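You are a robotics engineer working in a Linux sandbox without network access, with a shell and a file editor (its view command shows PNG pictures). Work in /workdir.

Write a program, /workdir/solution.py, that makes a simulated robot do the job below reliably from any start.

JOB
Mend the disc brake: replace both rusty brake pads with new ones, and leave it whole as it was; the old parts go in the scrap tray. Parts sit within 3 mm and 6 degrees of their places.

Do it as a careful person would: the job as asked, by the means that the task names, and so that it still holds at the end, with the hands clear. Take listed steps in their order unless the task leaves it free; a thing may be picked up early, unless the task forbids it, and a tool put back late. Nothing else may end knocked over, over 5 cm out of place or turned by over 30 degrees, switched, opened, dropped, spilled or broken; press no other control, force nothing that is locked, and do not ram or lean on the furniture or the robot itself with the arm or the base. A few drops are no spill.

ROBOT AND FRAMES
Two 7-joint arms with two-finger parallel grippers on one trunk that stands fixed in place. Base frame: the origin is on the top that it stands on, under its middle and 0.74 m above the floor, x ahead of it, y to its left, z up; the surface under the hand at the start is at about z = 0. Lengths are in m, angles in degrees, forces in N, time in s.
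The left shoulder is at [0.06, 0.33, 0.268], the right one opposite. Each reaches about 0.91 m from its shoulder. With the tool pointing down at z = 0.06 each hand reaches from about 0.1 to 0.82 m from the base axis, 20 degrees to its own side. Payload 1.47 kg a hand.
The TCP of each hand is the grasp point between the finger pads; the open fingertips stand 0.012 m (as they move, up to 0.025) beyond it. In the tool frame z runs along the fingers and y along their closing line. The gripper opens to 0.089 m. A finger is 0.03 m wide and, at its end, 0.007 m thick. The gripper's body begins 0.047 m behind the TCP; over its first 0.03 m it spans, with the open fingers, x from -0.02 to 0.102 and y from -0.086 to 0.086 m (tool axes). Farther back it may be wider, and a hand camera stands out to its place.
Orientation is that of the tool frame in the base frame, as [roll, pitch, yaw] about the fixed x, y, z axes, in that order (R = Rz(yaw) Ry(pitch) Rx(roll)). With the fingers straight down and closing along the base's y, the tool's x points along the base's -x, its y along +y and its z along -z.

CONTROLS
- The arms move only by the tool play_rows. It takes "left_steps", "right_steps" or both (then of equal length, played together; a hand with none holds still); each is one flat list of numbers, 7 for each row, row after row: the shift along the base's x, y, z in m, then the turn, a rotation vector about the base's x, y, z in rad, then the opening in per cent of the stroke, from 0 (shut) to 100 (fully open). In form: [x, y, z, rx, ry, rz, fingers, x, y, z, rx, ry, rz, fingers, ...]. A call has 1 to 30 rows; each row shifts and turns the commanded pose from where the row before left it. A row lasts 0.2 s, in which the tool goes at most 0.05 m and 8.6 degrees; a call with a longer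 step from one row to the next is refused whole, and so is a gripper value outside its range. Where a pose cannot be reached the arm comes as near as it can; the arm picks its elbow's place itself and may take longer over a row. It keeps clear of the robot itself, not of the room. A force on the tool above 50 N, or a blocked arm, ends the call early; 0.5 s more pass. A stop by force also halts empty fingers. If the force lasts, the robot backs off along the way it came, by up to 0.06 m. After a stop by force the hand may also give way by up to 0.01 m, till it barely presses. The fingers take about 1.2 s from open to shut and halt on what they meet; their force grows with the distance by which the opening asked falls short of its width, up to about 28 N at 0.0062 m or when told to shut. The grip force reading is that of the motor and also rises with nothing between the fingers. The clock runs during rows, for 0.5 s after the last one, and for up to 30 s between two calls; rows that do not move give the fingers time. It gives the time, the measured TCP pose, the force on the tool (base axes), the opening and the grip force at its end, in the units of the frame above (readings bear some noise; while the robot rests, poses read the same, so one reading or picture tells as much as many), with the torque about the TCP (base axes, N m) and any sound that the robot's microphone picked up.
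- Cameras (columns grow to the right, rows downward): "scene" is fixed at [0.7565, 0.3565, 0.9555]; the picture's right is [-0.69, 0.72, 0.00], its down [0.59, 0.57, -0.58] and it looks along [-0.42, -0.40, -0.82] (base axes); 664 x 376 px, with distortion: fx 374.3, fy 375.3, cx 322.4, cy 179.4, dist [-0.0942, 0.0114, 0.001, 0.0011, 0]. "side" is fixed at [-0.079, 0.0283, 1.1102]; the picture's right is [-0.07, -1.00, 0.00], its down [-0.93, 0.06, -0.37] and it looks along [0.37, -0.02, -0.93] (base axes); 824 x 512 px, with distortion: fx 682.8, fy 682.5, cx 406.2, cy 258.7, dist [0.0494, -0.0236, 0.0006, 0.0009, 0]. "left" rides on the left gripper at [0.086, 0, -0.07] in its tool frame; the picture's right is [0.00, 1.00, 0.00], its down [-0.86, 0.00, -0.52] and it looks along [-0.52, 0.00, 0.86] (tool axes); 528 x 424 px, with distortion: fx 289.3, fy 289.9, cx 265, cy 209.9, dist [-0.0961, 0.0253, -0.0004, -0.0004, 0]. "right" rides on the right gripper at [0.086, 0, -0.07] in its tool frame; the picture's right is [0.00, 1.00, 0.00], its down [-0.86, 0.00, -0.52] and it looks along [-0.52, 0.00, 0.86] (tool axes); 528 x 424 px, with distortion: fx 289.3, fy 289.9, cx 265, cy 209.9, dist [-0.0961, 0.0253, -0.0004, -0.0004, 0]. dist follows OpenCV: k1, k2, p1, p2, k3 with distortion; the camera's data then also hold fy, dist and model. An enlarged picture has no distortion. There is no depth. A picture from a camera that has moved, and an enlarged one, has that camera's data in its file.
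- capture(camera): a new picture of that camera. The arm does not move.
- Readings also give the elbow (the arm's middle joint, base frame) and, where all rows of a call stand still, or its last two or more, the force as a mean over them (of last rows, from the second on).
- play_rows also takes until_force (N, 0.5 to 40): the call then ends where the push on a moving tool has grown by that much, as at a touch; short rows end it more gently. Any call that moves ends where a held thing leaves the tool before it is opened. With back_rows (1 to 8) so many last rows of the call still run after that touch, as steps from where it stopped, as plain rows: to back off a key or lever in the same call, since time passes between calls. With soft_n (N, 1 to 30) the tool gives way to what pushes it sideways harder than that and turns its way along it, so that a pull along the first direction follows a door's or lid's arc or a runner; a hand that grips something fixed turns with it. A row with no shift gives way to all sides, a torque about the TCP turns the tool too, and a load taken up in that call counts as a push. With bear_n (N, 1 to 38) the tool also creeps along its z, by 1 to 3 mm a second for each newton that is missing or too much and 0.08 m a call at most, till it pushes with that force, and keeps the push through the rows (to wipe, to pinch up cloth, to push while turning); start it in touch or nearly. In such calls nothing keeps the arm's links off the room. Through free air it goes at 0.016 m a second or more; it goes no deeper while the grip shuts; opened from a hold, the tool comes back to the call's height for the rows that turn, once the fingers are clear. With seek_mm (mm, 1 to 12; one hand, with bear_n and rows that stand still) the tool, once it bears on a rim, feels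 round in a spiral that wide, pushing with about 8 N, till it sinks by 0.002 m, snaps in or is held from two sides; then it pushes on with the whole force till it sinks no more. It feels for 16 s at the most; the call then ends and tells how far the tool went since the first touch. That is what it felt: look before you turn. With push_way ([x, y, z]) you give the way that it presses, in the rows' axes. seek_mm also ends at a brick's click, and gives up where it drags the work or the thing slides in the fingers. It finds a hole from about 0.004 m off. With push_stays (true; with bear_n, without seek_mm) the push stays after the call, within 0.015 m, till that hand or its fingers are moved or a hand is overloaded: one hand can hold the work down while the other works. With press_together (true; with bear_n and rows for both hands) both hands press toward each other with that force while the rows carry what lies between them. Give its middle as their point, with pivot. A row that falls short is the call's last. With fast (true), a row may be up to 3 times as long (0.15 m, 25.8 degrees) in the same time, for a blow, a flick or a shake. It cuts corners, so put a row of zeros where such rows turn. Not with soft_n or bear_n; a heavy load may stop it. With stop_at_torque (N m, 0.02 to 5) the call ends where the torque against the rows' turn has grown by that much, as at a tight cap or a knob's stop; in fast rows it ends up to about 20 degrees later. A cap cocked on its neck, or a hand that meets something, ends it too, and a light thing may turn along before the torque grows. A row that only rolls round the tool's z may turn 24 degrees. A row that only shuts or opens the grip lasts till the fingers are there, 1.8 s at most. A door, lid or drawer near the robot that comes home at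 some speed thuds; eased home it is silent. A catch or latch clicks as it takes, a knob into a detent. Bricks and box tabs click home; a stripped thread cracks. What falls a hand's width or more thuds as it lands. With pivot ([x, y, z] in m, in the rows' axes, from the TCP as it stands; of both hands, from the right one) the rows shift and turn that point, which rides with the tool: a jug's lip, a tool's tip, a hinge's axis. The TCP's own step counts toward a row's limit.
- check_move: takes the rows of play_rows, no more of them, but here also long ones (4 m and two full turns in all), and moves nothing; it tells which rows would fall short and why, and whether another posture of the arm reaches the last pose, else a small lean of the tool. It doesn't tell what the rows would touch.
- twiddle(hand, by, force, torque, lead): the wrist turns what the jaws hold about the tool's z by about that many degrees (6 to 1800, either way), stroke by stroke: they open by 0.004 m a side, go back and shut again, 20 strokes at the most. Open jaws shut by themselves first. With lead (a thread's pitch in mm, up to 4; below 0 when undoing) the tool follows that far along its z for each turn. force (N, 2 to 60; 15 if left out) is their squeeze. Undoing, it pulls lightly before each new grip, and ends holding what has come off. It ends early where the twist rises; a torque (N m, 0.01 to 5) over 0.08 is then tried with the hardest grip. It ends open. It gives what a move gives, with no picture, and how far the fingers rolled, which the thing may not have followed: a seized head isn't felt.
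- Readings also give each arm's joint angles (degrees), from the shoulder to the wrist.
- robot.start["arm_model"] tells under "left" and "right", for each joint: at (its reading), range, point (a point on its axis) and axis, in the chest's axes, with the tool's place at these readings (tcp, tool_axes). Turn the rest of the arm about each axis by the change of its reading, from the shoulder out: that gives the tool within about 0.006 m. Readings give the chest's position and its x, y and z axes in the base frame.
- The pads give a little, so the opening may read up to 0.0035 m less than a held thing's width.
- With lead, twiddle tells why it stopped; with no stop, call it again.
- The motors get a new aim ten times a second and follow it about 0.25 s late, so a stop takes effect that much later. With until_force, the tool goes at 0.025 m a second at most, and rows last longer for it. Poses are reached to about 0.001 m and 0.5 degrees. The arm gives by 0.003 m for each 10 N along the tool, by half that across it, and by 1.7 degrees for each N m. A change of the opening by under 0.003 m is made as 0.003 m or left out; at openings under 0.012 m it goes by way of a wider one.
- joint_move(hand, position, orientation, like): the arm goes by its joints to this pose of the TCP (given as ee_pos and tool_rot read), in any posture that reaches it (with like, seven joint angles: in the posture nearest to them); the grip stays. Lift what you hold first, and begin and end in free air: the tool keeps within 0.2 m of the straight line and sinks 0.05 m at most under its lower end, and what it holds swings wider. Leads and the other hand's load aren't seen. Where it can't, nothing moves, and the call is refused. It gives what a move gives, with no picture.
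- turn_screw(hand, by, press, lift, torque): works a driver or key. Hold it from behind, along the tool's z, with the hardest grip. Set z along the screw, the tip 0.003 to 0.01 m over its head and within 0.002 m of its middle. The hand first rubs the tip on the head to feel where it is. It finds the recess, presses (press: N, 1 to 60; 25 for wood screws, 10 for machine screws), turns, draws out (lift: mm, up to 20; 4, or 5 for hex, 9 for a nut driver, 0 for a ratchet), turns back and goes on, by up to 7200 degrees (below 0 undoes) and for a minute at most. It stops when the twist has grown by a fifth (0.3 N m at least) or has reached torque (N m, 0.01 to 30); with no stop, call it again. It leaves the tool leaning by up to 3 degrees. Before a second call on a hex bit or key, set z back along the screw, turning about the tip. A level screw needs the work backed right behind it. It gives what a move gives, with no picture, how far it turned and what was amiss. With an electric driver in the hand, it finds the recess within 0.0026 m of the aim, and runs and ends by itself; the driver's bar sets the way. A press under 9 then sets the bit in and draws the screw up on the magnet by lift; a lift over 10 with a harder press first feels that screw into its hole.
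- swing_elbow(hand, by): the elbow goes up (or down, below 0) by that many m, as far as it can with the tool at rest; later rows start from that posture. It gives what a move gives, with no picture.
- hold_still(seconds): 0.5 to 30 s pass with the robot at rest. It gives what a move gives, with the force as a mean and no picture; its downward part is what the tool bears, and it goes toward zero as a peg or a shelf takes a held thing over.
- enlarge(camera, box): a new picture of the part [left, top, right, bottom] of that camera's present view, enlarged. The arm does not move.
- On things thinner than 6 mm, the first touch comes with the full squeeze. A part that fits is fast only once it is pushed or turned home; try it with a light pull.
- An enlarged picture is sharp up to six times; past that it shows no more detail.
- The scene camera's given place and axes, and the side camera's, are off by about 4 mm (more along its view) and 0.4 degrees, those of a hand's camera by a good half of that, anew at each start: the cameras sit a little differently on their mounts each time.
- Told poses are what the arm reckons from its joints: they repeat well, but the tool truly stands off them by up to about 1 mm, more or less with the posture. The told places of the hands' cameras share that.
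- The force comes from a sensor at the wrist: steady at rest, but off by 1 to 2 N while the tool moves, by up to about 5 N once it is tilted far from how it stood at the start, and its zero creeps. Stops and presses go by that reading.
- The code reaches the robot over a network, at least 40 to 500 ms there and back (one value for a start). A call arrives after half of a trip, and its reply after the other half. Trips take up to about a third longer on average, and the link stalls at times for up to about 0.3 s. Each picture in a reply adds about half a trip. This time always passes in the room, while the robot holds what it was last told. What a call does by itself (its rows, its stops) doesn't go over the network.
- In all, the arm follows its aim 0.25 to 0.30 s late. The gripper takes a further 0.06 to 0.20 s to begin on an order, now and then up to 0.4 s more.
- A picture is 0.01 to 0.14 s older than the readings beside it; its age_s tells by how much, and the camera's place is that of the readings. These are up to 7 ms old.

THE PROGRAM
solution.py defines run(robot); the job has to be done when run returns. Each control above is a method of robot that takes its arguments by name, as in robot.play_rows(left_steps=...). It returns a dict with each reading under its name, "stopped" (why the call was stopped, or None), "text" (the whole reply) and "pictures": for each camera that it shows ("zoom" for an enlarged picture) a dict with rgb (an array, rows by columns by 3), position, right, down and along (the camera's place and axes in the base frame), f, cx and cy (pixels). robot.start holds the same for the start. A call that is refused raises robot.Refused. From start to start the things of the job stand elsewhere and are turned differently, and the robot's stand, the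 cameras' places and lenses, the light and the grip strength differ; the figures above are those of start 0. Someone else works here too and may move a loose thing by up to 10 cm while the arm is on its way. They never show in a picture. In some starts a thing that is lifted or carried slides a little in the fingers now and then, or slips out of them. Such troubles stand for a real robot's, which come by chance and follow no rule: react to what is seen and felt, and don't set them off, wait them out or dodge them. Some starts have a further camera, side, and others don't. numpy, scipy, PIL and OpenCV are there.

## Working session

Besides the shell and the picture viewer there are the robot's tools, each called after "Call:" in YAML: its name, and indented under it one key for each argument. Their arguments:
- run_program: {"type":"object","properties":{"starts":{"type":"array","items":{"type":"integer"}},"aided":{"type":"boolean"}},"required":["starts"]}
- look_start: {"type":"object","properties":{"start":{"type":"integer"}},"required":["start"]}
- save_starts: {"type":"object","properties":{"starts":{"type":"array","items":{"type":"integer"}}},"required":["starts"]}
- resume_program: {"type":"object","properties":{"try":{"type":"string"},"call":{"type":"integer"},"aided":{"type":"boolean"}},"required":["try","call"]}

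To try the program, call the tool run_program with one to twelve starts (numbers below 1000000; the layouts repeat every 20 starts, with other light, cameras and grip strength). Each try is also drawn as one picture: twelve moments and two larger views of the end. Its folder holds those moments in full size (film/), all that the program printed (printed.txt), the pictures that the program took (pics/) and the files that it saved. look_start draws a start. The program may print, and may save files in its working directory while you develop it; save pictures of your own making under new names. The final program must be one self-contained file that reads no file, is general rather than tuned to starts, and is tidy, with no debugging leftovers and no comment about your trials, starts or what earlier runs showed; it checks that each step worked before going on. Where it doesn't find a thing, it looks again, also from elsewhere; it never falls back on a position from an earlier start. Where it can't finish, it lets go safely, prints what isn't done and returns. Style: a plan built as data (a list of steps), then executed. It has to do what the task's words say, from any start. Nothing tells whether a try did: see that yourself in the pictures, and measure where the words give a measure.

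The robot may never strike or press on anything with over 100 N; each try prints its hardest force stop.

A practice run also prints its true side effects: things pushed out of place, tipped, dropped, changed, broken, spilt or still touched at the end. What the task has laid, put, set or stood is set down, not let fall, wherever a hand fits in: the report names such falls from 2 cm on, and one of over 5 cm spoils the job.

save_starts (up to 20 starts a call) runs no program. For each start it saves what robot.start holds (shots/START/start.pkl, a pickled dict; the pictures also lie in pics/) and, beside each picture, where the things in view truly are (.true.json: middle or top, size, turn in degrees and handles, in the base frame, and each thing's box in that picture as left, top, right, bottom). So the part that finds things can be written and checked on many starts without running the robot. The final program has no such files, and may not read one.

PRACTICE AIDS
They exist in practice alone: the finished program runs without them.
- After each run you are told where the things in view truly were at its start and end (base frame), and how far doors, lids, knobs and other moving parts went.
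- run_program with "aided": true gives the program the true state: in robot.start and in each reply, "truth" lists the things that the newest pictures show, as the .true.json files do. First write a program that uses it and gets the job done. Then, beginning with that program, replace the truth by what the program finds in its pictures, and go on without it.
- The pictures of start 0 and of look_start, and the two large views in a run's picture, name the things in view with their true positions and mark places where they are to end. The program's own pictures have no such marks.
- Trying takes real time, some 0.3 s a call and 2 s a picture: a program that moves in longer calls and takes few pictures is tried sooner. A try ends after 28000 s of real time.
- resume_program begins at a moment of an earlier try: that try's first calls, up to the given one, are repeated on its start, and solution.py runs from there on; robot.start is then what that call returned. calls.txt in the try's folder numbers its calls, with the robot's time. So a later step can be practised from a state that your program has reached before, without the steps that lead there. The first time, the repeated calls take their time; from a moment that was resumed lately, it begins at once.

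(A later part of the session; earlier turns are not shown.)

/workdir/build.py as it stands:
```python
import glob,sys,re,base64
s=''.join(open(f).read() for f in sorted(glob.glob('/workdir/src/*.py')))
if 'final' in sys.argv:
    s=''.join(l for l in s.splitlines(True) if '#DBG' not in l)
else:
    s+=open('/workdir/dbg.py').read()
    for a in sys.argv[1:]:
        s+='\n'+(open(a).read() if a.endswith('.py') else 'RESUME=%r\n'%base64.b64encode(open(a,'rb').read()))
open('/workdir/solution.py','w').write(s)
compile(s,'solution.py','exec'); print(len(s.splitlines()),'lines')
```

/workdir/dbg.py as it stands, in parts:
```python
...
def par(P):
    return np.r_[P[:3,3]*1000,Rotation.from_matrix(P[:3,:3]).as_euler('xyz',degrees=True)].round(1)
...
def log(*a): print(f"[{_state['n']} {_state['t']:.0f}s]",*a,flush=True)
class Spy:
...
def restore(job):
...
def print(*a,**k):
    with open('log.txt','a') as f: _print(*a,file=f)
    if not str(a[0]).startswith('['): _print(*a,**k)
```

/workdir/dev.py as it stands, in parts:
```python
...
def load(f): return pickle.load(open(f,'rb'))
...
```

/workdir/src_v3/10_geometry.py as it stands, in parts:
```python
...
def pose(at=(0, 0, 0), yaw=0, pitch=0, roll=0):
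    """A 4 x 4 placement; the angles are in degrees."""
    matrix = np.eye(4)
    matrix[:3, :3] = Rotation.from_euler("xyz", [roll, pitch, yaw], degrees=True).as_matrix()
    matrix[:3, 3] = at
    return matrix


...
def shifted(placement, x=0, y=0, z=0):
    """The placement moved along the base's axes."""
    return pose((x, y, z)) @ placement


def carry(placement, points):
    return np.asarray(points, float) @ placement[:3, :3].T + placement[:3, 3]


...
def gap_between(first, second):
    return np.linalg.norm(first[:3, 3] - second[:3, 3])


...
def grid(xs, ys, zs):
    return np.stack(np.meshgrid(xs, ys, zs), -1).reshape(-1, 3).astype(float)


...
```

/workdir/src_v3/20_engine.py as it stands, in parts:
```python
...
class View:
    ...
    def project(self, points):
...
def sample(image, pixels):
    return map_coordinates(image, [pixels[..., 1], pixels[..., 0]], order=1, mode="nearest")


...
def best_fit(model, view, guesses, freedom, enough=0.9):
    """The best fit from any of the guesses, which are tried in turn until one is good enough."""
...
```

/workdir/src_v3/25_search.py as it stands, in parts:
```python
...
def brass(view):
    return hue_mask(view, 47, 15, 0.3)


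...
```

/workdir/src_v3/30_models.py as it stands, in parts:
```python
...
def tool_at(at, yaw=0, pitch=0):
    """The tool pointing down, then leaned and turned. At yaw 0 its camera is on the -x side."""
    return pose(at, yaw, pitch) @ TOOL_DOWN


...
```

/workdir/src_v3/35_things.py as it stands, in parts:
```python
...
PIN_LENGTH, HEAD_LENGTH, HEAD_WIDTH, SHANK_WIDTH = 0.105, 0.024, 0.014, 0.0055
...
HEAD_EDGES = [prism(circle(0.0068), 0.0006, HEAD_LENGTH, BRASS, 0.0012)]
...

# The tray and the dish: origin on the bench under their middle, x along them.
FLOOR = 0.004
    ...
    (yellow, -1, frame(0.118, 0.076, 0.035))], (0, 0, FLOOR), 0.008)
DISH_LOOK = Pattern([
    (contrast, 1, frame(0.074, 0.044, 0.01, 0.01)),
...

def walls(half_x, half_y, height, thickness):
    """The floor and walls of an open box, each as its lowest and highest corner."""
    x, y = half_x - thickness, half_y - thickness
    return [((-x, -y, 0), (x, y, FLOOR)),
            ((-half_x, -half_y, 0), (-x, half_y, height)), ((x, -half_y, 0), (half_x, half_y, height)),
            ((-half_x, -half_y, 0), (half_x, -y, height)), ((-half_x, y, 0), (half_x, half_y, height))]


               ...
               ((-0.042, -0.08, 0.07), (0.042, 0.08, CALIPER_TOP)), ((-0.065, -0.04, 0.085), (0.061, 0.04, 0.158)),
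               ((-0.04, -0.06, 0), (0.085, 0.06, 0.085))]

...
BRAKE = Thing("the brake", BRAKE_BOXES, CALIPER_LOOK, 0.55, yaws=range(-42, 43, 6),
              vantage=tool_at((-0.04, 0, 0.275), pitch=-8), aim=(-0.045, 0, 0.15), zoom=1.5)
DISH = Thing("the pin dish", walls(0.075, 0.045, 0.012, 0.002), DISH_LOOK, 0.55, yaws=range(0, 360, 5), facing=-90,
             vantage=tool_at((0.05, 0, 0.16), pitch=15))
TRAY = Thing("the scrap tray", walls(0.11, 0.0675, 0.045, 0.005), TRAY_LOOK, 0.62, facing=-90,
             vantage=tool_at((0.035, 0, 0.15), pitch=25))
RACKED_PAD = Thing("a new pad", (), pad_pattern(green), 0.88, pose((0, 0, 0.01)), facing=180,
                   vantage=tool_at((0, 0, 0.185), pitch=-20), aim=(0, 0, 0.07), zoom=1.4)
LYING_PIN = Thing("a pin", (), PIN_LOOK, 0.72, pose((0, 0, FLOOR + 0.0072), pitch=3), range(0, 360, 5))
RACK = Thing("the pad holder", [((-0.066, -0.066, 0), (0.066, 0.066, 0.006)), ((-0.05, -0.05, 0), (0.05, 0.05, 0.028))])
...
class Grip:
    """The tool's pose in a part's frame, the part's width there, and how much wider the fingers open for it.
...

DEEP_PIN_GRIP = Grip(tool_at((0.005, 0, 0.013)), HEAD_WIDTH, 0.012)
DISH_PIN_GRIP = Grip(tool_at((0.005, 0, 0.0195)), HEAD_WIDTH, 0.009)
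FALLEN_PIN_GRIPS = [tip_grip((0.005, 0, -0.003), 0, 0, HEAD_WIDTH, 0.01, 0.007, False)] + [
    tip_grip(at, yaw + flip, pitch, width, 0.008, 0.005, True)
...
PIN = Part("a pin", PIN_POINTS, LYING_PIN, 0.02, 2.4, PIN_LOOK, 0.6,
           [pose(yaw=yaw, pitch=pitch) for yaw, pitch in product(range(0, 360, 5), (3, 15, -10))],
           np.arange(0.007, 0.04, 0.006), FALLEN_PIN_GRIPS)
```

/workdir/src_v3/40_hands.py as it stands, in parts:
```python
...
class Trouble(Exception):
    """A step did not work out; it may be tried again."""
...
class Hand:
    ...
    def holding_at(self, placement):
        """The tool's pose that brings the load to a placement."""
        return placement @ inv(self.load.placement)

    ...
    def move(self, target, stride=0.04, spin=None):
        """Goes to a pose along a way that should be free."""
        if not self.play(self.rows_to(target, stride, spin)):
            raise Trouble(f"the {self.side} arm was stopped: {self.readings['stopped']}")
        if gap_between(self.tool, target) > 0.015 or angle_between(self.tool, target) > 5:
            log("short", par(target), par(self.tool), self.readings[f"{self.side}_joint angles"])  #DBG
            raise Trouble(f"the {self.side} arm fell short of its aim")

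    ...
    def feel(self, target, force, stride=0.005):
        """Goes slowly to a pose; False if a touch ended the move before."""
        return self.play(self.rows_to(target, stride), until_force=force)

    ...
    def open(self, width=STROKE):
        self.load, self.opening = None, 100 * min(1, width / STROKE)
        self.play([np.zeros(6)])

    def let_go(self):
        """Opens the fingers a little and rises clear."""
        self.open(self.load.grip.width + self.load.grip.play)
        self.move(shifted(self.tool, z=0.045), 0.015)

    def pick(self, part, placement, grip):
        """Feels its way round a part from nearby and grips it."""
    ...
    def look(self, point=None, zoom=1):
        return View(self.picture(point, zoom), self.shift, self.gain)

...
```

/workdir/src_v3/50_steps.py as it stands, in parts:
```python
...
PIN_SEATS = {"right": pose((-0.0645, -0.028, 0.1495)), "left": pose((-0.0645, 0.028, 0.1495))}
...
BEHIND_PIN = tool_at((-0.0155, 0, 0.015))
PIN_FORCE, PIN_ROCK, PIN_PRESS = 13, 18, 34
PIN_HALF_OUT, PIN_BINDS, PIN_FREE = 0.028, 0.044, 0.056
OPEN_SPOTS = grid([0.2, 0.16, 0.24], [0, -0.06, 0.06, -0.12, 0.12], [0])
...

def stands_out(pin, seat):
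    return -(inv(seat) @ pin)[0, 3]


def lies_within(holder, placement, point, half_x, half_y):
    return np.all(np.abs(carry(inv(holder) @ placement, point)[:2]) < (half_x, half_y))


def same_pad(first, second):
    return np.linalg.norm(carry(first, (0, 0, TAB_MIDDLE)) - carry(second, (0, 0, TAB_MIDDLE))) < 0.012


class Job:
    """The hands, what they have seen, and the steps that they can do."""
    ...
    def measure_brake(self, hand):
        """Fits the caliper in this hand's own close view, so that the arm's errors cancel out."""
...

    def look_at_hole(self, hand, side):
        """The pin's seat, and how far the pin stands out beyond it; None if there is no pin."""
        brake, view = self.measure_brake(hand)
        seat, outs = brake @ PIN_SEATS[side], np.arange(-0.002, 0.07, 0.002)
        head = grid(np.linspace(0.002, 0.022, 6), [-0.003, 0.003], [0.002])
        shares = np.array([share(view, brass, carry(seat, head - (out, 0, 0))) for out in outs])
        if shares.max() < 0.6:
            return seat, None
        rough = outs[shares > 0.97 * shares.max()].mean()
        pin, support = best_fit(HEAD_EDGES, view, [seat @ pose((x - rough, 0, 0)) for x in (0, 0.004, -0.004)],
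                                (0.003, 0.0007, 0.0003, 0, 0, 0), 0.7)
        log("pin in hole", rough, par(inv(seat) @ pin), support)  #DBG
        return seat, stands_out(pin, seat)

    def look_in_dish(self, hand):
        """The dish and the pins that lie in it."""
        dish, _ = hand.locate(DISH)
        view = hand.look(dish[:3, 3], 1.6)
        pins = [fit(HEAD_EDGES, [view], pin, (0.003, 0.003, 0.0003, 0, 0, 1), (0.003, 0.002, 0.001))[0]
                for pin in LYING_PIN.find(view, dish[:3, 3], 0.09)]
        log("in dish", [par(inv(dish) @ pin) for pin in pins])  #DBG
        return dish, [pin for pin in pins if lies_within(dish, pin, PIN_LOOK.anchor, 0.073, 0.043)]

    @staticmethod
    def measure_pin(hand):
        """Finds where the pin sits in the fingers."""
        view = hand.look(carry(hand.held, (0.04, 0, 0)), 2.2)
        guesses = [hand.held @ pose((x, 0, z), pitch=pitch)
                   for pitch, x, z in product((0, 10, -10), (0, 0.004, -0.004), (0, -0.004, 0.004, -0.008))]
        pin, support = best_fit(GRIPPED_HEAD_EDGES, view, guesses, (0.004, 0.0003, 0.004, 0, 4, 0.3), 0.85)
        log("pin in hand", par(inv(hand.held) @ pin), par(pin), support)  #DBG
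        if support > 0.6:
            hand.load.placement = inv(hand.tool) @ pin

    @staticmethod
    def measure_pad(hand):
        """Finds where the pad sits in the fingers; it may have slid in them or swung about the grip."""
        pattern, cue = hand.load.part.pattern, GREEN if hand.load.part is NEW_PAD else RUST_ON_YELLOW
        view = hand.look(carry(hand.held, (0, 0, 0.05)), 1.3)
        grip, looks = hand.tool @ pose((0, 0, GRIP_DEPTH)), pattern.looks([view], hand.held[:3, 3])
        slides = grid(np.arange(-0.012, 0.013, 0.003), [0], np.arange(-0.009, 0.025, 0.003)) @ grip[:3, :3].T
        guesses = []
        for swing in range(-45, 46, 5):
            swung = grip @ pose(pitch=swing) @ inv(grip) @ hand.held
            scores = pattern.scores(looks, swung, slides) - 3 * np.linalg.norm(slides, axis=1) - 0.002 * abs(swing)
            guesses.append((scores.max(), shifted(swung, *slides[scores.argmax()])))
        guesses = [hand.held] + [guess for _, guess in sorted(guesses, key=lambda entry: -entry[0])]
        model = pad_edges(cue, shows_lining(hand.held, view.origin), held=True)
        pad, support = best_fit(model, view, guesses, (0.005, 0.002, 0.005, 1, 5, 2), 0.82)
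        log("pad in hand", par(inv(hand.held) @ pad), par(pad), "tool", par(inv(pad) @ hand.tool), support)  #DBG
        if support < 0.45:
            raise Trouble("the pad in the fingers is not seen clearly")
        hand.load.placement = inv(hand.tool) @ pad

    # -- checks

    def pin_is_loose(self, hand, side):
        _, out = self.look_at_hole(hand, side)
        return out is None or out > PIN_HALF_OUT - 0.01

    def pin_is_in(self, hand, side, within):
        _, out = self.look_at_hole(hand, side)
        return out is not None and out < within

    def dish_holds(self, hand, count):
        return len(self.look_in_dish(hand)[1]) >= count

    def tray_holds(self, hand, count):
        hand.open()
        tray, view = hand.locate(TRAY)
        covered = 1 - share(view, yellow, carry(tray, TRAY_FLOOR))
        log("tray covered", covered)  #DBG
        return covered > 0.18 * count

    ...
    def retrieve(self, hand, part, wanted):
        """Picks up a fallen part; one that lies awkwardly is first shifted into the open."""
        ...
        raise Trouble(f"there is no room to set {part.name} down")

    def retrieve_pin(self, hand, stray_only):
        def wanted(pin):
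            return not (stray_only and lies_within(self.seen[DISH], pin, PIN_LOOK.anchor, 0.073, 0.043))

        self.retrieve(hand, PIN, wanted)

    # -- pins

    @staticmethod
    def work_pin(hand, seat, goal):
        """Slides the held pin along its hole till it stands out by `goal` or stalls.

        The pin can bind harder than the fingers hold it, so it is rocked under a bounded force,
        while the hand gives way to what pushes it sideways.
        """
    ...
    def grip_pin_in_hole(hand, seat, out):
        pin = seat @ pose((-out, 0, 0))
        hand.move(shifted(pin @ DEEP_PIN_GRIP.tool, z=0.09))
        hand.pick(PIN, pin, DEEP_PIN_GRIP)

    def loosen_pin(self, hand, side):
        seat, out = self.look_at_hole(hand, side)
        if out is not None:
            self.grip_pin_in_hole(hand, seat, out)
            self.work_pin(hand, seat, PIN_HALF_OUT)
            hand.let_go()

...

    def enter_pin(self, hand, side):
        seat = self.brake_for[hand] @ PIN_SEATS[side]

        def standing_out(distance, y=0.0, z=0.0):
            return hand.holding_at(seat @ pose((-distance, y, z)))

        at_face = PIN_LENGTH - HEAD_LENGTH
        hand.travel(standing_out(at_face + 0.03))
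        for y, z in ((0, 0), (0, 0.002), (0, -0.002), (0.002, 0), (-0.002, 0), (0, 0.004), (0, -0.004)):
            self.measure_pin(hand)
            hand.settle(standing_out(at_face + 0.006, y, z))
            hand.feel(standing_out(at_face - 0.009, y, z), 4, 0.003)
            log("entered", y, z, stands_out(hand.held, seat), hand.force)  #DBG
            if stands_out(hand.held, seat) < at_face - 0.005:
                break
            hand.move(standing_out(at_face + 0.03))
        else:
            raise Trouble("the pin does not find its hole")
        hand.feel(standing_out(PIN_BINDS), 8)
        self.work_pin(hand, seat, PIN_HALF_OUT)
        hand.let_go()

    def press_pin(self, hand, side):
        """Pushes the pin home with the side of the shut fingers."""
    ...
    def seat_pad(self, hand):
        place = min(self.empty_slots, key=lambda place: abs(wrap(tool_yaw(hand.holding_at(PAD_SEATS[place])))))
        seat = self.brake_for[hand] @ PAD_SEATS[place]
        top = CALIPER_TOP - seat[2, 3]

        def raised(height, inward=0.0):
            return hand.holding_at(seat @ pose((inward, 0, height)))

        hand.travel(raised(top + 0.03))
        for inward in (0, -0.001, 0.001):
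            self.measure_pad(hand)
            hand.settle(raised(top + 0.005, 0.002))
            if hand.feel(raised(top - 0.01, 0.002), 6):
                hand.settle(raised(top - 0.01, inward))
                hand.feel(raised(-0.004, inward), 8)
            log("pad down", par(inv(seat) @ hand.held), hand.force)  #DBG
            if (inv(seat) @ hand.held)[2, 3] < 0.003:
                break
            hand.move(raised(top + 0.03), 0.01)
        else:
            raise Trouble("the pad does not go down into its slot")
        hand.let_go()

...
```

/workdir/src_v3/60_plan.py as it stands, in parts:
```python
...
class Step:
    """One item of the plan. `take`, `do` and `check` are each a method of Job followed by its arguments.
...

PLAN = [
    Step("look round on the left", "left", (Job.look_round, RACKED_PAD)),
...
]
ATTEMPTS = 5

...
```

Call:
resume_program:
  try: "019_start0"
  call: 32
  aided: true

```text
start 0: the program ran to its end; ended at 154 s after 89 calls; force stops 0; side effects: none; picture: runs/020_start0/film.png
truly, at the start (base frame, m): new brake pad middle [0.278, 0.202, 0.067], turned -108.0 degrees; new brake pad middle [0.341, 0.181, 0.067], turned 72.0 degrees; retaining pin middle [0.378, -0.047, 0.15], turned -90.0 degrees; retaining pin middle [0.378, -0.103, 0.15], turned -90.0 degrees; rusty brake pad middle [0.372, -0.075, 0.153], turned -90.0 degrees; rusty brake pad middle [0.408, -0.075, 0.153], turned 90.0 degrees; scrap tray inside top [0.436, -0.372, 0.004], turned -95.0 degrees; pin dish middle [0.27, -0.34, 0.006], turned -90.0 degrees; scrap tray middle [0.436, -0.372, 0.023], turned -95.0 degrees; leaflet middle [0.61, 0.217, 0.133], turned -74.0 degrees
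truly, at the end (base frame, m): new brake pad middle [0.278, 0.202, 0.067], turned -108.0 degrees; new brake pad middle [0.341, 0.181, 0.067], turned 72.0 degrees; retaining pin middle [0.378, -0.047, 0.15], turned -90.0 degrees; retaining pin middle [0.201, -0.099, 0.006], turned -96.0 degrees; rusty brake pad middle [0.372, -0.075, 0.153], turned -90.0 degrees; rusty brake pad middle [0.408, -0.075, 0.153], turned 90.0 degrees; scrap tray inside top [0.436, -0.372, 0.004], turned -95.0 degrees; pad holder middle [0.303, 0.193, 0.014], turned -108.0 degrees; pin dish middle [0.27, -0.34, 0.006], turned -90.0 degrees; scrap tray middle [0.436, -0.372, 0.023], turned -95.0 degrees; leaflet middle [0.61, 0.217, 0.133], turned -74.0 degrees
```

Call:
look_start:
  start: 16

```text
clock: 0.0
left_ee_pos: [0.3719, 0.1224, 0.4208]
left_tool_rot: [180.0, 0.0, -180.0]
left_force: [0.0, 0.0, 0.0]
left_ft_torque: [0.0, 0.0, 0.0]
left_gripper_width: 0.0889
left_finger_force: 0.1
left_joint angles: [50.4, -17.8, -13.0, 102.7, -4.0, 94.7, -142.4]
left_elbow: [0.043, 0.3691, 0.5629]
right_ee_pos: [0.348, -0.1787, 0.3909]
right_tool_rot: [-180.0, 0.0, -180.0]
right_force: [0.0, 0.0, 0.0]
right_ft_torque: [0.0, 0.0, 0.0]
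right_gripper_width: 0.0889
right_finger_force: 0.1
right_joint angles: [68.7, -33.1, -27.4, 115.9, -14.6, 94.0, -135.9]
right_elbow: [0.038, -0.4511, 0.539]
chest position: [-0.0, 0.0, 0.268]
chest axes: [[1.0, -0.0002, 0.0], [0.0002, 1.0, 0.0], [0.0, 0.0, 1.0]]
pictures: runs/021_start16/pics/000_scene.png, runs/021_start16/pics/000_right.png, runs/021_start16/pics/000_left.png, runs/021_start16/pics/000_side.png
```

```bash
cd /workdir && grep -v "   find" runs/020_start0/log.txt | cut -c1-700
```

```text
[34 46s] brake right [389.5 -75.2   0.    0.1   0.1   0.1] 0.9504950495049505
[34 46s] pin in hole 0.027999999999999997 [-27.4   0.1  -0.1   0.    0.   -0. ] 0.96875
[35 46s] TRUTH [{'name': 'retaining pin', 'centre': [0.378, -0.047, 0.15], 'size': [0.014, 0.014, 0.105], 'yaw': -90.0, 'tilt': 90, 'foot_top_z': [0.143, 0.157]}, {'name': 'retaining pin', 'centre': [0.35, -0.103, 0.15], 'size': [0.014, 0.014, 0.105], 'yaw': -90.0, 'tilt': 90, 'foot_top_z': [0.143, 0.157]}]
[50 66s] worked 6 out 0.0525 mm/stroke [3.4 5. ] [0.4 0.4 0.5]
[55 72s] brake right [389.7 -75.4  -0.    0.1   0.1   0.1] 0.9455445544554455
[55 72s] pin in hole 0.053 [-52.8   0.6  -0.2  -0.    0.   -0. ] 0.6875
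[56 72s] TRUTH [{'name': 'retaining pin', 'centre': [0.378, -0.047, 0.15], 'size': [0.014, 0.014, 0.105], 'yaw': -90.0, 'tilt': 90, 'foot_top_z': [0.143, 0.157]}, {'name': 'retaining pin', 'centre': [0.325, -0.103, 0.148], 'size': [0.014, 0.014, 0.105], 'yaw': -90.0, 'tilt': 93, 'foot_top_z': [0.139, 0.158]}]
[67 86s] force [ 0.6  0.3 -0.4]
[72 93s] brake right [389.7 -75.3   0.    0.1   0.1   0.1] 0.9603960396039604
[72 93s] pin in hole 0.064 [-64.5   0.3  -0.1   0.    0.   -0. ] 0.46875
[73 93s] TRUTH [{'name': 'retaining pin', 'centre': [0.378, -0.047, 0.15], 'size': [0.014, 0.014, 0.105], 'yaw': -90.0, 'tilt': 90, 'foot_top_z': [0.143, 0.157]}, {'name': 'retaining pin', 'centre': [0.313, -0.104, 0.147], 'size': [0.014, 0.014, 0.105], 'yaw': -89.0, 'tilt': 94, 'foot_top_z': [0.134, 0.159]}]
[82 105s] force [ 0.1  0.5 -0.2]
[87 113s] brake right [389.6 -75.3  -0.1   0.1   0.1   0.1] 0.9603960396039604
[87 113s] pin in hole 0.066 [-67.4   0.3  -0.1  -0.    0.    0. ] 0.5918367346938775
[88 113s] TRUTH [{'name': 'retaining pin', 'centre': [0.378, -0.047, 0.15], 'size': [0.014, 0.014, 0.105], 'yaw': -90.0, 'tilt': 90, 'foot_top_z': [0.143, 0.157]}, {'name': 'retaining pin', 'centre': [0.311, -0.104, 0.146], 'size': [0.014, 0.014, 0.105], 'yaw': -88.0, 'tilt': 95, 'foot_top_z': [0.132, 0.159]}]
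[97 125s] force [0. 0. 0.]
[102 132s] brake right [389.8 -75.2   0.    0.1   0.    0.1] 0.9554455445544554
[102 132s] pin in hole 0.068 [-70.9   0.2  -0.    0.    0.    0. ] 0.6
[103 132s] TRUTH [{'name': 'retaining pin', 'centre': [0.378, -0.047, 0.15], 'size': [0.014, 0.014, 0.105], 'yaw': -90.0, 'tilt': 90, 'foot_top_z': [0.143, 0.157]}, {'name': 'retaining pin', 'centre': [0.308, -0.104, 0.143], 'size': [0.014, 0.014, 0.105], 'yaw': -87.0, 'tilt': 99, 'foot_top_z': [0.127, 0.16]}]
[114 146s] force [ 0.3 -0.2 -0.2]
[119 153s] brake right [389.7 -75.3   0.    0.1   0.1   0.1] 0.9603960396039604
[120 153s] TRUTH [{'name': 'retaining pin', 'centre': [0.378, -0.047, 0.15], 'size': [0.014, 0.014, 0.105], 'yaw': -90.0, 'tilt': 90, 'foot_top_z': [0.143, 0.157]}, {'name': 'retaining pin', 'centre': [0.201, -0.099, 0.006], 'size': [0.014, 0.014, 0.105], 'yaw': -96.0, 'tilt': 87, 'foot_top_z': [-0.006, 0.017]}]
```

View /workdir/runs/021_start16/pics/000_side.png

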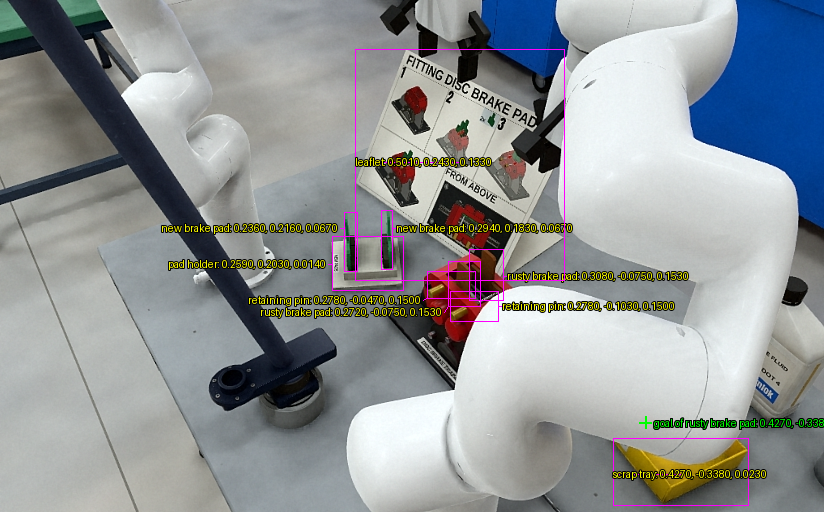

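View /workdir/runs/020_start0/film.png

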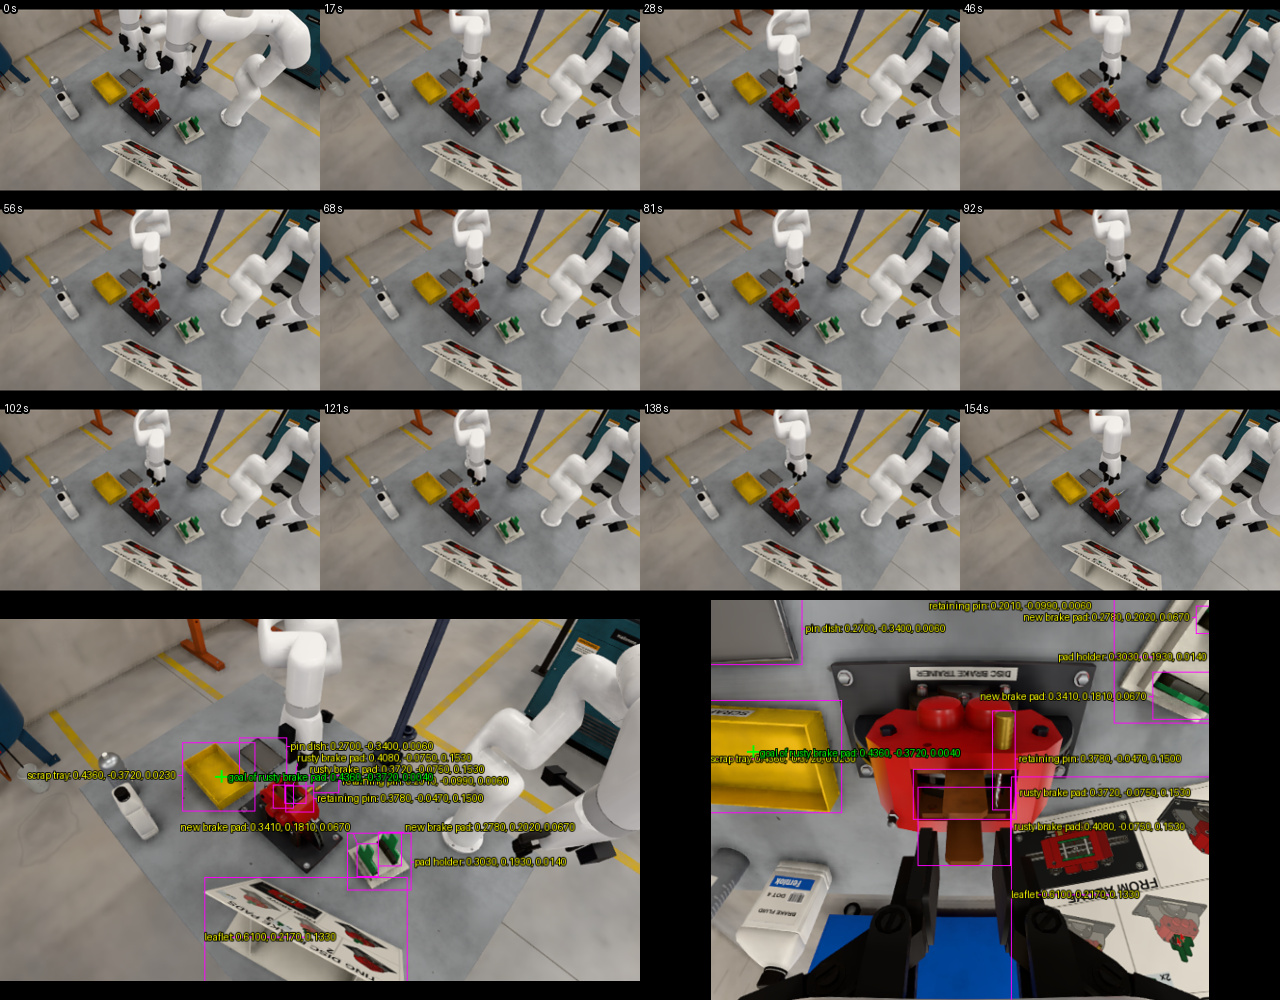

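```bash
cd /workdir && python3 -c "
import cv2,glob
ims=[]
for s in (16,3,17):
    im=cv2.imread(f'shots/{s}/pics/000_side.png')
    import json
    t=[x for x in json.load(open(f'shots/{s}/pics/000_side.true.json'))['things'] if x['name']=='leaflet']
    print(t)
"; ls v | head -80; ls runs/008_start0
```

```text
[{'name': 'leaflet', 'centre': [0.501, 0.243, 0.133], 'size': [0.42, 0.193, 0.265], 'yaw': -82.0, 'tilt': 0, 'foot_top_z': [0.0, 0.265], 'box': [355, 49, 564, 280]}]
[{'name': 'leaflet', 'centre': [0.532, 0.385, 0.133], 'size': [0.42, 0.193, 0.265], 'yaw': -69.0, 'tilt': 0, 'foot_top_z': [0.0, 0.265], 'box': [147, 12, 403, 182]}]
[{'name': 'leaflet', 'centre': [0.599, 0.271, 0.133], 'size': [0.42, 0.193, 0.265], 'yaw': -95.0, 'tilt': 0, 'foot_top_z': [0.0, 0.265], 'box': [447, 276, 803, 485]}]
a.png
a1.png
b.png
calL.pkl
calL.png
calL1.pkl
calL1.png
calR.pkl
calR.png
calR1.pkl
calR1.png
calls.txt
dish.pkl
dish.png
film
film.png
pics
printed.txt
rack.pkl
rack.png
solution.py
surveyL.pkl
surveyL.png
surveyR.pkl
surveyR.png
tray.pkl
tray.png
```

```bash
cd /workdir && python3 -c "
import cv2
a=cv2.imread('shots/16/pics/000_side.png')[40:290,345:575]; b=cv2.imread('shots/17/pics/000_side.png')[266:496,437:813]
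a=cv2.resize(a,None,fx=3,fy=3,interpolation=cv2.INTER_CUBIC); b=cv2.resize(b,None,fx=3,fy=3,interpolation=cv2.INTER_CUBIC)
import numpy as np
o=np.zeros((750,a.shape[1]+b.shape[1],3),np.uint8); o[:750,:a.shape[1]]=a; o[:b.shape[0],a.shape[1]:]=b
cv2.imwrite('v/a.png',o)"
```

```text
(no output)
```

View /workdir/v/a.png

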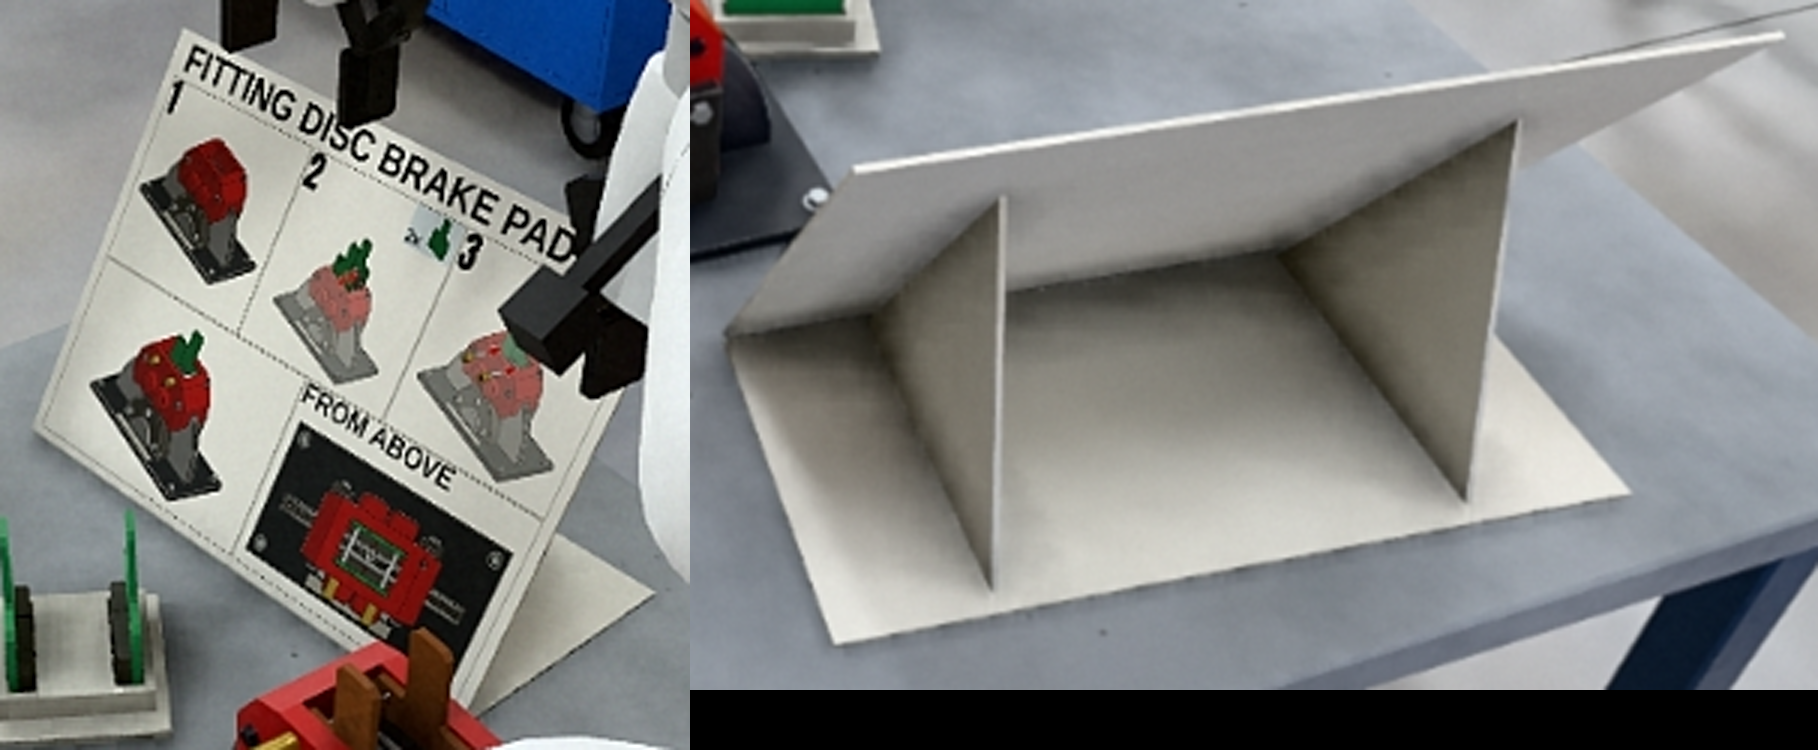

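```bash
cd /workdir && cat > x.py <<'E'
def run(robot):
    robot=Spy(robot); job=Job(robot); restore(job); hand=job.right
    seat,out=job.look_at_hole(hand,'right')
    job.grip_pin_in_hole(hand,seat,out); job.work_pin(hand,seat,0.005); hand.let_go()
    job.press_pin(hand,'right')
    seat,out=job.look_at_hole(hand,'right')
    hand.open()
    hand.move(job.seen[BRAKE]@tool_at((0.06,0,0.27),pitch=31))
    hand.look(carry(job.seen[BRAKE],(0,0,0.15)),2)
E
python3 build.py runs/019_start4/state365.pkl x.py
```

```text
1462 lines
```

Call:
resume_program:
  try: "019_start4"
  call: 365
  aided: true

```text
start 4: the program ran to its end; ended at 571 s after 37 calls; force stops 0; side effects: none; picture: runs/022_start4/film.png
truly, at the start (base frame, m): new brake pad middle [0.361, 0.34, 0.067], turned -53.0 degrees; new brake pad middle [0.414, 0.38, 0.067], turned 127.0 degrees; retaining pin middle [0.378, 0.103, 0.15], turned -90.0 degrees; retaining pin middle [0.378, 0.047, 0.15], turned -90.0 degrees; rusty brake pad middle [0.372, 0.075, 0.153], turned -90.0 degrees; rusty brake pad middle [0.408, 0.075, 0.153], turned 90.0 degrees; scrap tray inside top [0.459, -0.257, 0.004], turned -85.0 degrees; brake fluid bottle middle [0.71, -0.245, 0.109], turned -98.0 degrees; pad holder middle [0.382, 0.356, 0.014], turned -53.0 degrees; scrap tray middle [0.459, -0.257, 0.023], turned -85.0 degrees; brake cleaner can middle [0.68, -0.395, 0.097], turned -76.0 degrees; leaflet middle [0.666, 0.417, 0.133], turned -85.0 degrees
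truly, at the end (base frame, m): new brake pad middle [0.408, 0.075, 0.153], turned 90.0 degrees; new brake pad middle [0.372, 0.074, 0.153], turned -90.0 degrees; retaining pin middle [0.378, 0.047, 0.15], turned -90.0 degrees; retaining pin middle [0.378, 0.103, 0.15], turned -90.0 degrees; rusty brake pad middle [0.46, -0.282, 0.012], turned -175.0 degrees; rusty brake pad middle [0.455, -0.226, 0.026], turned 5.0 degrees; scrap tray inside top [0.459, -0.257, 0.004], turned -85.0 degrees; pad holder middle [0.382, 0.356, 0.014], turned -53.0 degrees; pin dish middle [0.271, -0.19, 0.006], turned -90.0 degrees; scrap tray middle [0.459, -0.257, 0.023], turned -85.0 degrees; leaflet middle [0.666, 0.417, 0.133], turned -85.0 degrees; brake fluid bottle middle [0.71, -0.245, 0.109], turned -98.0 degrees
```

```bash
cd /workdir && grep -v "   find" runs/022_start4/log.txt | cut -c1-300; ls runs/022_start4/pics | tail -3
```

```text
[367 522s] brake right [389.4  73.1  -0.6  -0.    0.3  -0.1] 0.9653465346534653
[367 522s] pin in hole 0.03 [-29.4  -0.4  -0.1  -0.    0.    0. ] 0.9375
[384 548s] worked 10 out 0.0048 mm/stroke [1.1 2.8 3.9] [-10.7   1.    0.6]
[390 554s] brake right [388.9  73.7  -0.6  -0.1   0.4  -0. ] 0.9405940594059405
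[390 554s] pin in hole 0.008000000000000002 [-7.7 -0.1 -0.  -0.   0.  -0. ] 0.984375
[395 563s]    STOP stopped in row 17 (right hand): the force on the tool changed by as much as was asked; the commanded pose now  [([0.3109, 0.0465, 0.1638], [-1.7, -0.3, 0.1], 0.0)]
[395 563s] pressed [-1.   0.6  0.6  0.2  0.5 -0. ] [-1.7 -0.3  0.1]
[399 567s] brake right [389.4  73.6  -0.4  -0.1   0.3  -0. ] 0.995049504950495
[399 567s] pin in hole 0.0 [ 0.8  0.6 -0.  -0.   0.  -0. ] 0.984375
446_zoom.png
449_zoom.json
449_zoom.png
```

```bash
cd /workdir && python3 - <<'E'
import re
def sub(f,a,b):
    s=open(f).read(); assert s.count(a)==1,(f,a,s.count(a)); open(f,'w').write(s.replace(a,b))
def cut(f,a,b,new=''):
    s=open(f).read(); i=s.index(a); j=s.index(b,i); open(f,'w').write(s[:i]+new+s[j:])
T='src/35_things.py'; S='src/50_steps.py'; P='src/60_plan.py'
cut(T,'DISH_LOOK =','\n\ndef walls')
sub(T,'# The tray and the dish: origin on the bench under their middle, x along them.','# The tray: origin on the bench under its middle, x along it.')
cut(T,'DISH = Thing','TRAY = Thing')
sub(T,'vantage=tool_at((-0.04, 0, 0.275), pitch=-8), aim=(-0.045, 0, 0.15), zoom=1.5','vantage=tool_at((-0.05, 0, 0.3)), aim=(-0.05, 0, 0.15), zoom=1.5')
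sub(T,"               ((-0.04, -0.06, 0), (0.085, 0.06, 0.085))]","               ((-0.04, -0.06, 0), (0.085, 0.06, 0.085)), ((-0.135, -0.038, 0.132), (-0.04, 0.038, 0.158))]")
sub(T,'pose((0, 0, FLOOR + 0.0072), pitch=3)','pose((0, 0, 0.01), pitch=3)')
sub(T,'DEEP_PIN_GRIP = Grip(tool_at((0.005, 0, 0.013)), HEAD_WIDTH, 0.012)\nDISH_PIN_GRIP = Grip(tool_at((0.005, 0, 0.0195)), HEAD_WIDTH, 0.009)\n','HEAD_GRIP = Grip(tool_at((0.005, 0, 0.013)), HEAD_WIDTH, 0.016)\n')

sub(S,'PIN_HALF_OUT, PIN_BINDS, PIN_FREE = 0.028, 0.044, 0.056','PIN_BINDS, PIN_FREE = 0.044, 0.054\nHOLE_MIDDLE = 0.0295')
cut(S,'def stands_out','def lies_within','''def stands_out(pin, seat):
    return gap_between(pin, seat @ pose((HOLE_MIDDLE, 0, 0))) - HOLE_MIDDLE


def hanging(seat, out, yaw=0):
    """A pin that stands out beyond its seat; it droops as it runs out of support."""
    droop = np.interp(out, (0.035, 0.053, 0.068, 0.071), (0, 3, 5.5, 9))
    return seat @ pose((HOLE_MIDDLE, 0, 0), yaw, -droop) @ pose((-HOLE_MIDDLE - out, 0, 0))


''')
cut(S,'    def look_at_hole','    @staticmethod\n    def measure_pin','''    def look_at_hole(self, hand, side):
        """The seat of a pin, and the pin if it is in its hole."""
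        brake, view = self.measure_brake(hand)
        seat, mask = brake @ PIN_SEATS[side], brass(view)
        head = grid(np.linspace(0.002, 0.022, 6), [-0.004, 0.004], [0.002])
        places = np.array(list(product(np.arange(-0.002, 0.074, 0.002), (-4, -2, 0, 2, 4))))
        shares = np.array([sample(mask, view.project(carry(hanging(seat, *place), head))).mean() for place in places])
        if shares.max() < 0.6:
            return seat, None
        out, yaw = places[shares > 0.97 * shares.max()].mean(0)
        pin, support = best_fit(HEAD_EDGES, view, [hanging(seat, out + more, yaw) for more in (0, 0.004, -0.004)],
                                (0.003, 0.002, 0.0003, 0, 0, 1), 0.7)
        log("pin in hole", round(out, 4), "out", round(stands_out(pin, seat), 4), par(inv(seat) @ pin), support)  #DBG
        return seat, pin

''')
cut(S,'    def pin_is_loose','    def tray_holds','''    def pin_is_out(self, hand, side, least):
        seat, pin = self.look_at_hole(hand, side)
        return pin is None or stands_out(pin, seat) > least

    def pin_is_in(self, hand, side, within):
        seat, pin = self.look_at_hole(hand, side)
        return pin is not None and stands_out(pin, seat) < within

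''')
cut(S,'    def retrieve_pin','    # -- pins')
cut(S,'    @staticmethod\n    def grip_pin_in_hole','    def enter_pin','''    @staticmethod
    def grip_pin_in_hole(hand, pin):
        hand.move(shifted(pin @ HEAD_GRIP.tool, z=0.09))
        hand.pick(PIN, pin, HEAD_GRIP)

    def draw_pin(self, hand, side, goal):
        """Draws a pin back till it stands out by `goal`, and leaves it resting in its hole."""
        seat, pin = self.look_at_hole(hand, side)
        if pin is None:
            return
        self.grip_pin_in_hole(hand, pin)
        if stands_out(pin, seat) < PIN_BINDS:
            self.work_pin(hand, seat, min(goal, PIN_FREE))
        else:
            hand.feel(hand.holding_at(hanging(seat, goal)), 10, 0.003)
        hand.let_go()

    def take_pin(self, hand, side):
        """Grips a pin in its hole, or wherever it has fallen."""
        _, pin = self.look_at_hole(hand, side)
        if pin is None:
            return self.retrieve(hand, PIN, lambda found: found[2, 3] < 0.1)
        self.grip_pin_in_hole(hand, pin)

    def push_pin(self, hand, side, goal):
        seat = self.brake_for[hand] @ PIN_SEATS[side]
        if stands_out(hand.held, seat) > PIN_LENGTH - HEAD_LENGTH - 0.004:
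            self.enter_pin(hand, seat)
        elif stands_out(hand.held, seat) > PIN_BINDS:
            self.measure_pin(hand)
            hand.move(hand.holding_at(seat @ pose((-stands_out(hand.held, seat), 0, 0))), 0.003)
        if stands_out(hand.held, seat) > PIN_BINDS:
            hand.feel(hand.holding_at(seat @ pose((-PIN_BINDS, 0, 0))), 8)
            log("pushed to", stands_out(hand.held, seat), hand.force)  #DBG
        self.work_pin(hand, seat, goal)
        hand.let_go()

''')
sub(S,'''    def enter_pin(self, hand, side):
        seat = self.brake_for[hand] @ PIN_SEATS[side]

''','''    def enter_pin(self, hand, seat):
        """Brings the tip of a loose pin into its hole."""
''')
sub(S,'''                break
            hand.move(standing_out(at_face + 0.03))
        else:
            raise Trouble("the pin does not find its hole")
        hand.feel(standing_out(PIN_BINDS), 8)
        self.work_pin(hand, seat, PIN_HALF_OUT)
        hand.let_go()
''','''                return
            hand.move(standing_out(at_face + 0.03))
        raise Trouble("the pin does not find its hole")
''')
sub(S,'''        seat, out = self.look_at_hole(hand, side)
        if out is None:
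            raise Trouble("the pin is not in its hole")
        ready = seat @ pose((-out - 0.008, 0, 0)) @ BEHIND_PIN''','''        seat, pin = self.look_at_hole(hand, side)
        if pin is None:
            raise Trouble("the pin is not in its hole")
        ready = seat @ pose((-stands_out(pin, seat) - 0.008, 0, 0)) @ BEHIND_PIN''')
sub(S,"            if (inv(seat) @ hand.held)[2, 3] < 0.003:","            if (inv(seat) @ hand.held)[2, 3] < 0.008:")
cut(P,'PLAN = [','ATTEMPTS','''def draw_back(side):
    """A pin slides in the fingers while it binds, so it is gripped afresh for each stretch."""
    return [Step(f"{verb} the {side} pin", "right", (Job.draw_pin, side, goal), check=(Job.pin_is_out, side, least))
            for verb, goal, least in (("loosen", 0.028, 0.018), ("free", PIN_FREE, PIN_BINDS), ("park", 0.068, 0.0667))]


def put_back(side):
    return [Step(f"{verb} the {side} pin", "right", take=(Job.take_pin, side), do=(Job.push_pin, side, goal),
                 check=(Job.pin_is_in, side, within))
            for verb, goal, within in (("start", 0.028, 0.04), ("advance", 0.005, 0.013))
            ] + [Step(f"press the {side} pin home", "right", (Job.press_pin, side), check=(Job.pin_is_in, side, 0.001))]


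PLAN = [
    Step("look round on the left", "left", (Job.look_round, RACKED_PAD)),
    Step("clear the left hand", "left", (Job.stand_back,)),
    Step("look round on the right", "right", (Job.look_round, BRAKE, TRAY)),
    *draw_back("right"),
    *draw_back("left"),
    Step("scrap the near rusty pad", "right",
         take=(Job.pull_pad, "near"), do=(Job.lay_pad, -0.03), check=(Job.tray_holds, 1)),
    Step("scrap the far rusty pad", "right",
         take=(Job.pull_pad, "far"), do=(Job.lay_pad, -0.086), check=(Job.tray_holds, 2)),
    Step("clear the right hand", "right", (Job.stand_back,)),
    Step("fit the first new pad", "left", take=(Job.fetch_pad,), do=(Job.seat_pad,), check=(Job.brake_holds, 1)),
    Step("fit the second new pad", "left", take=(Job.fetch_pad,), do=(Job.seat_pad,), check=(Job.brake_holds, 2)),
    Step("clear the left hand", "left", (Job.stand_back,)),
    *put_back("left"),
    *put_back("right"),
    Step("clear the right hand", "right", (Job.stand_back,)),
]
''')
E
python3 build.py
```

```text
1424 lines
```

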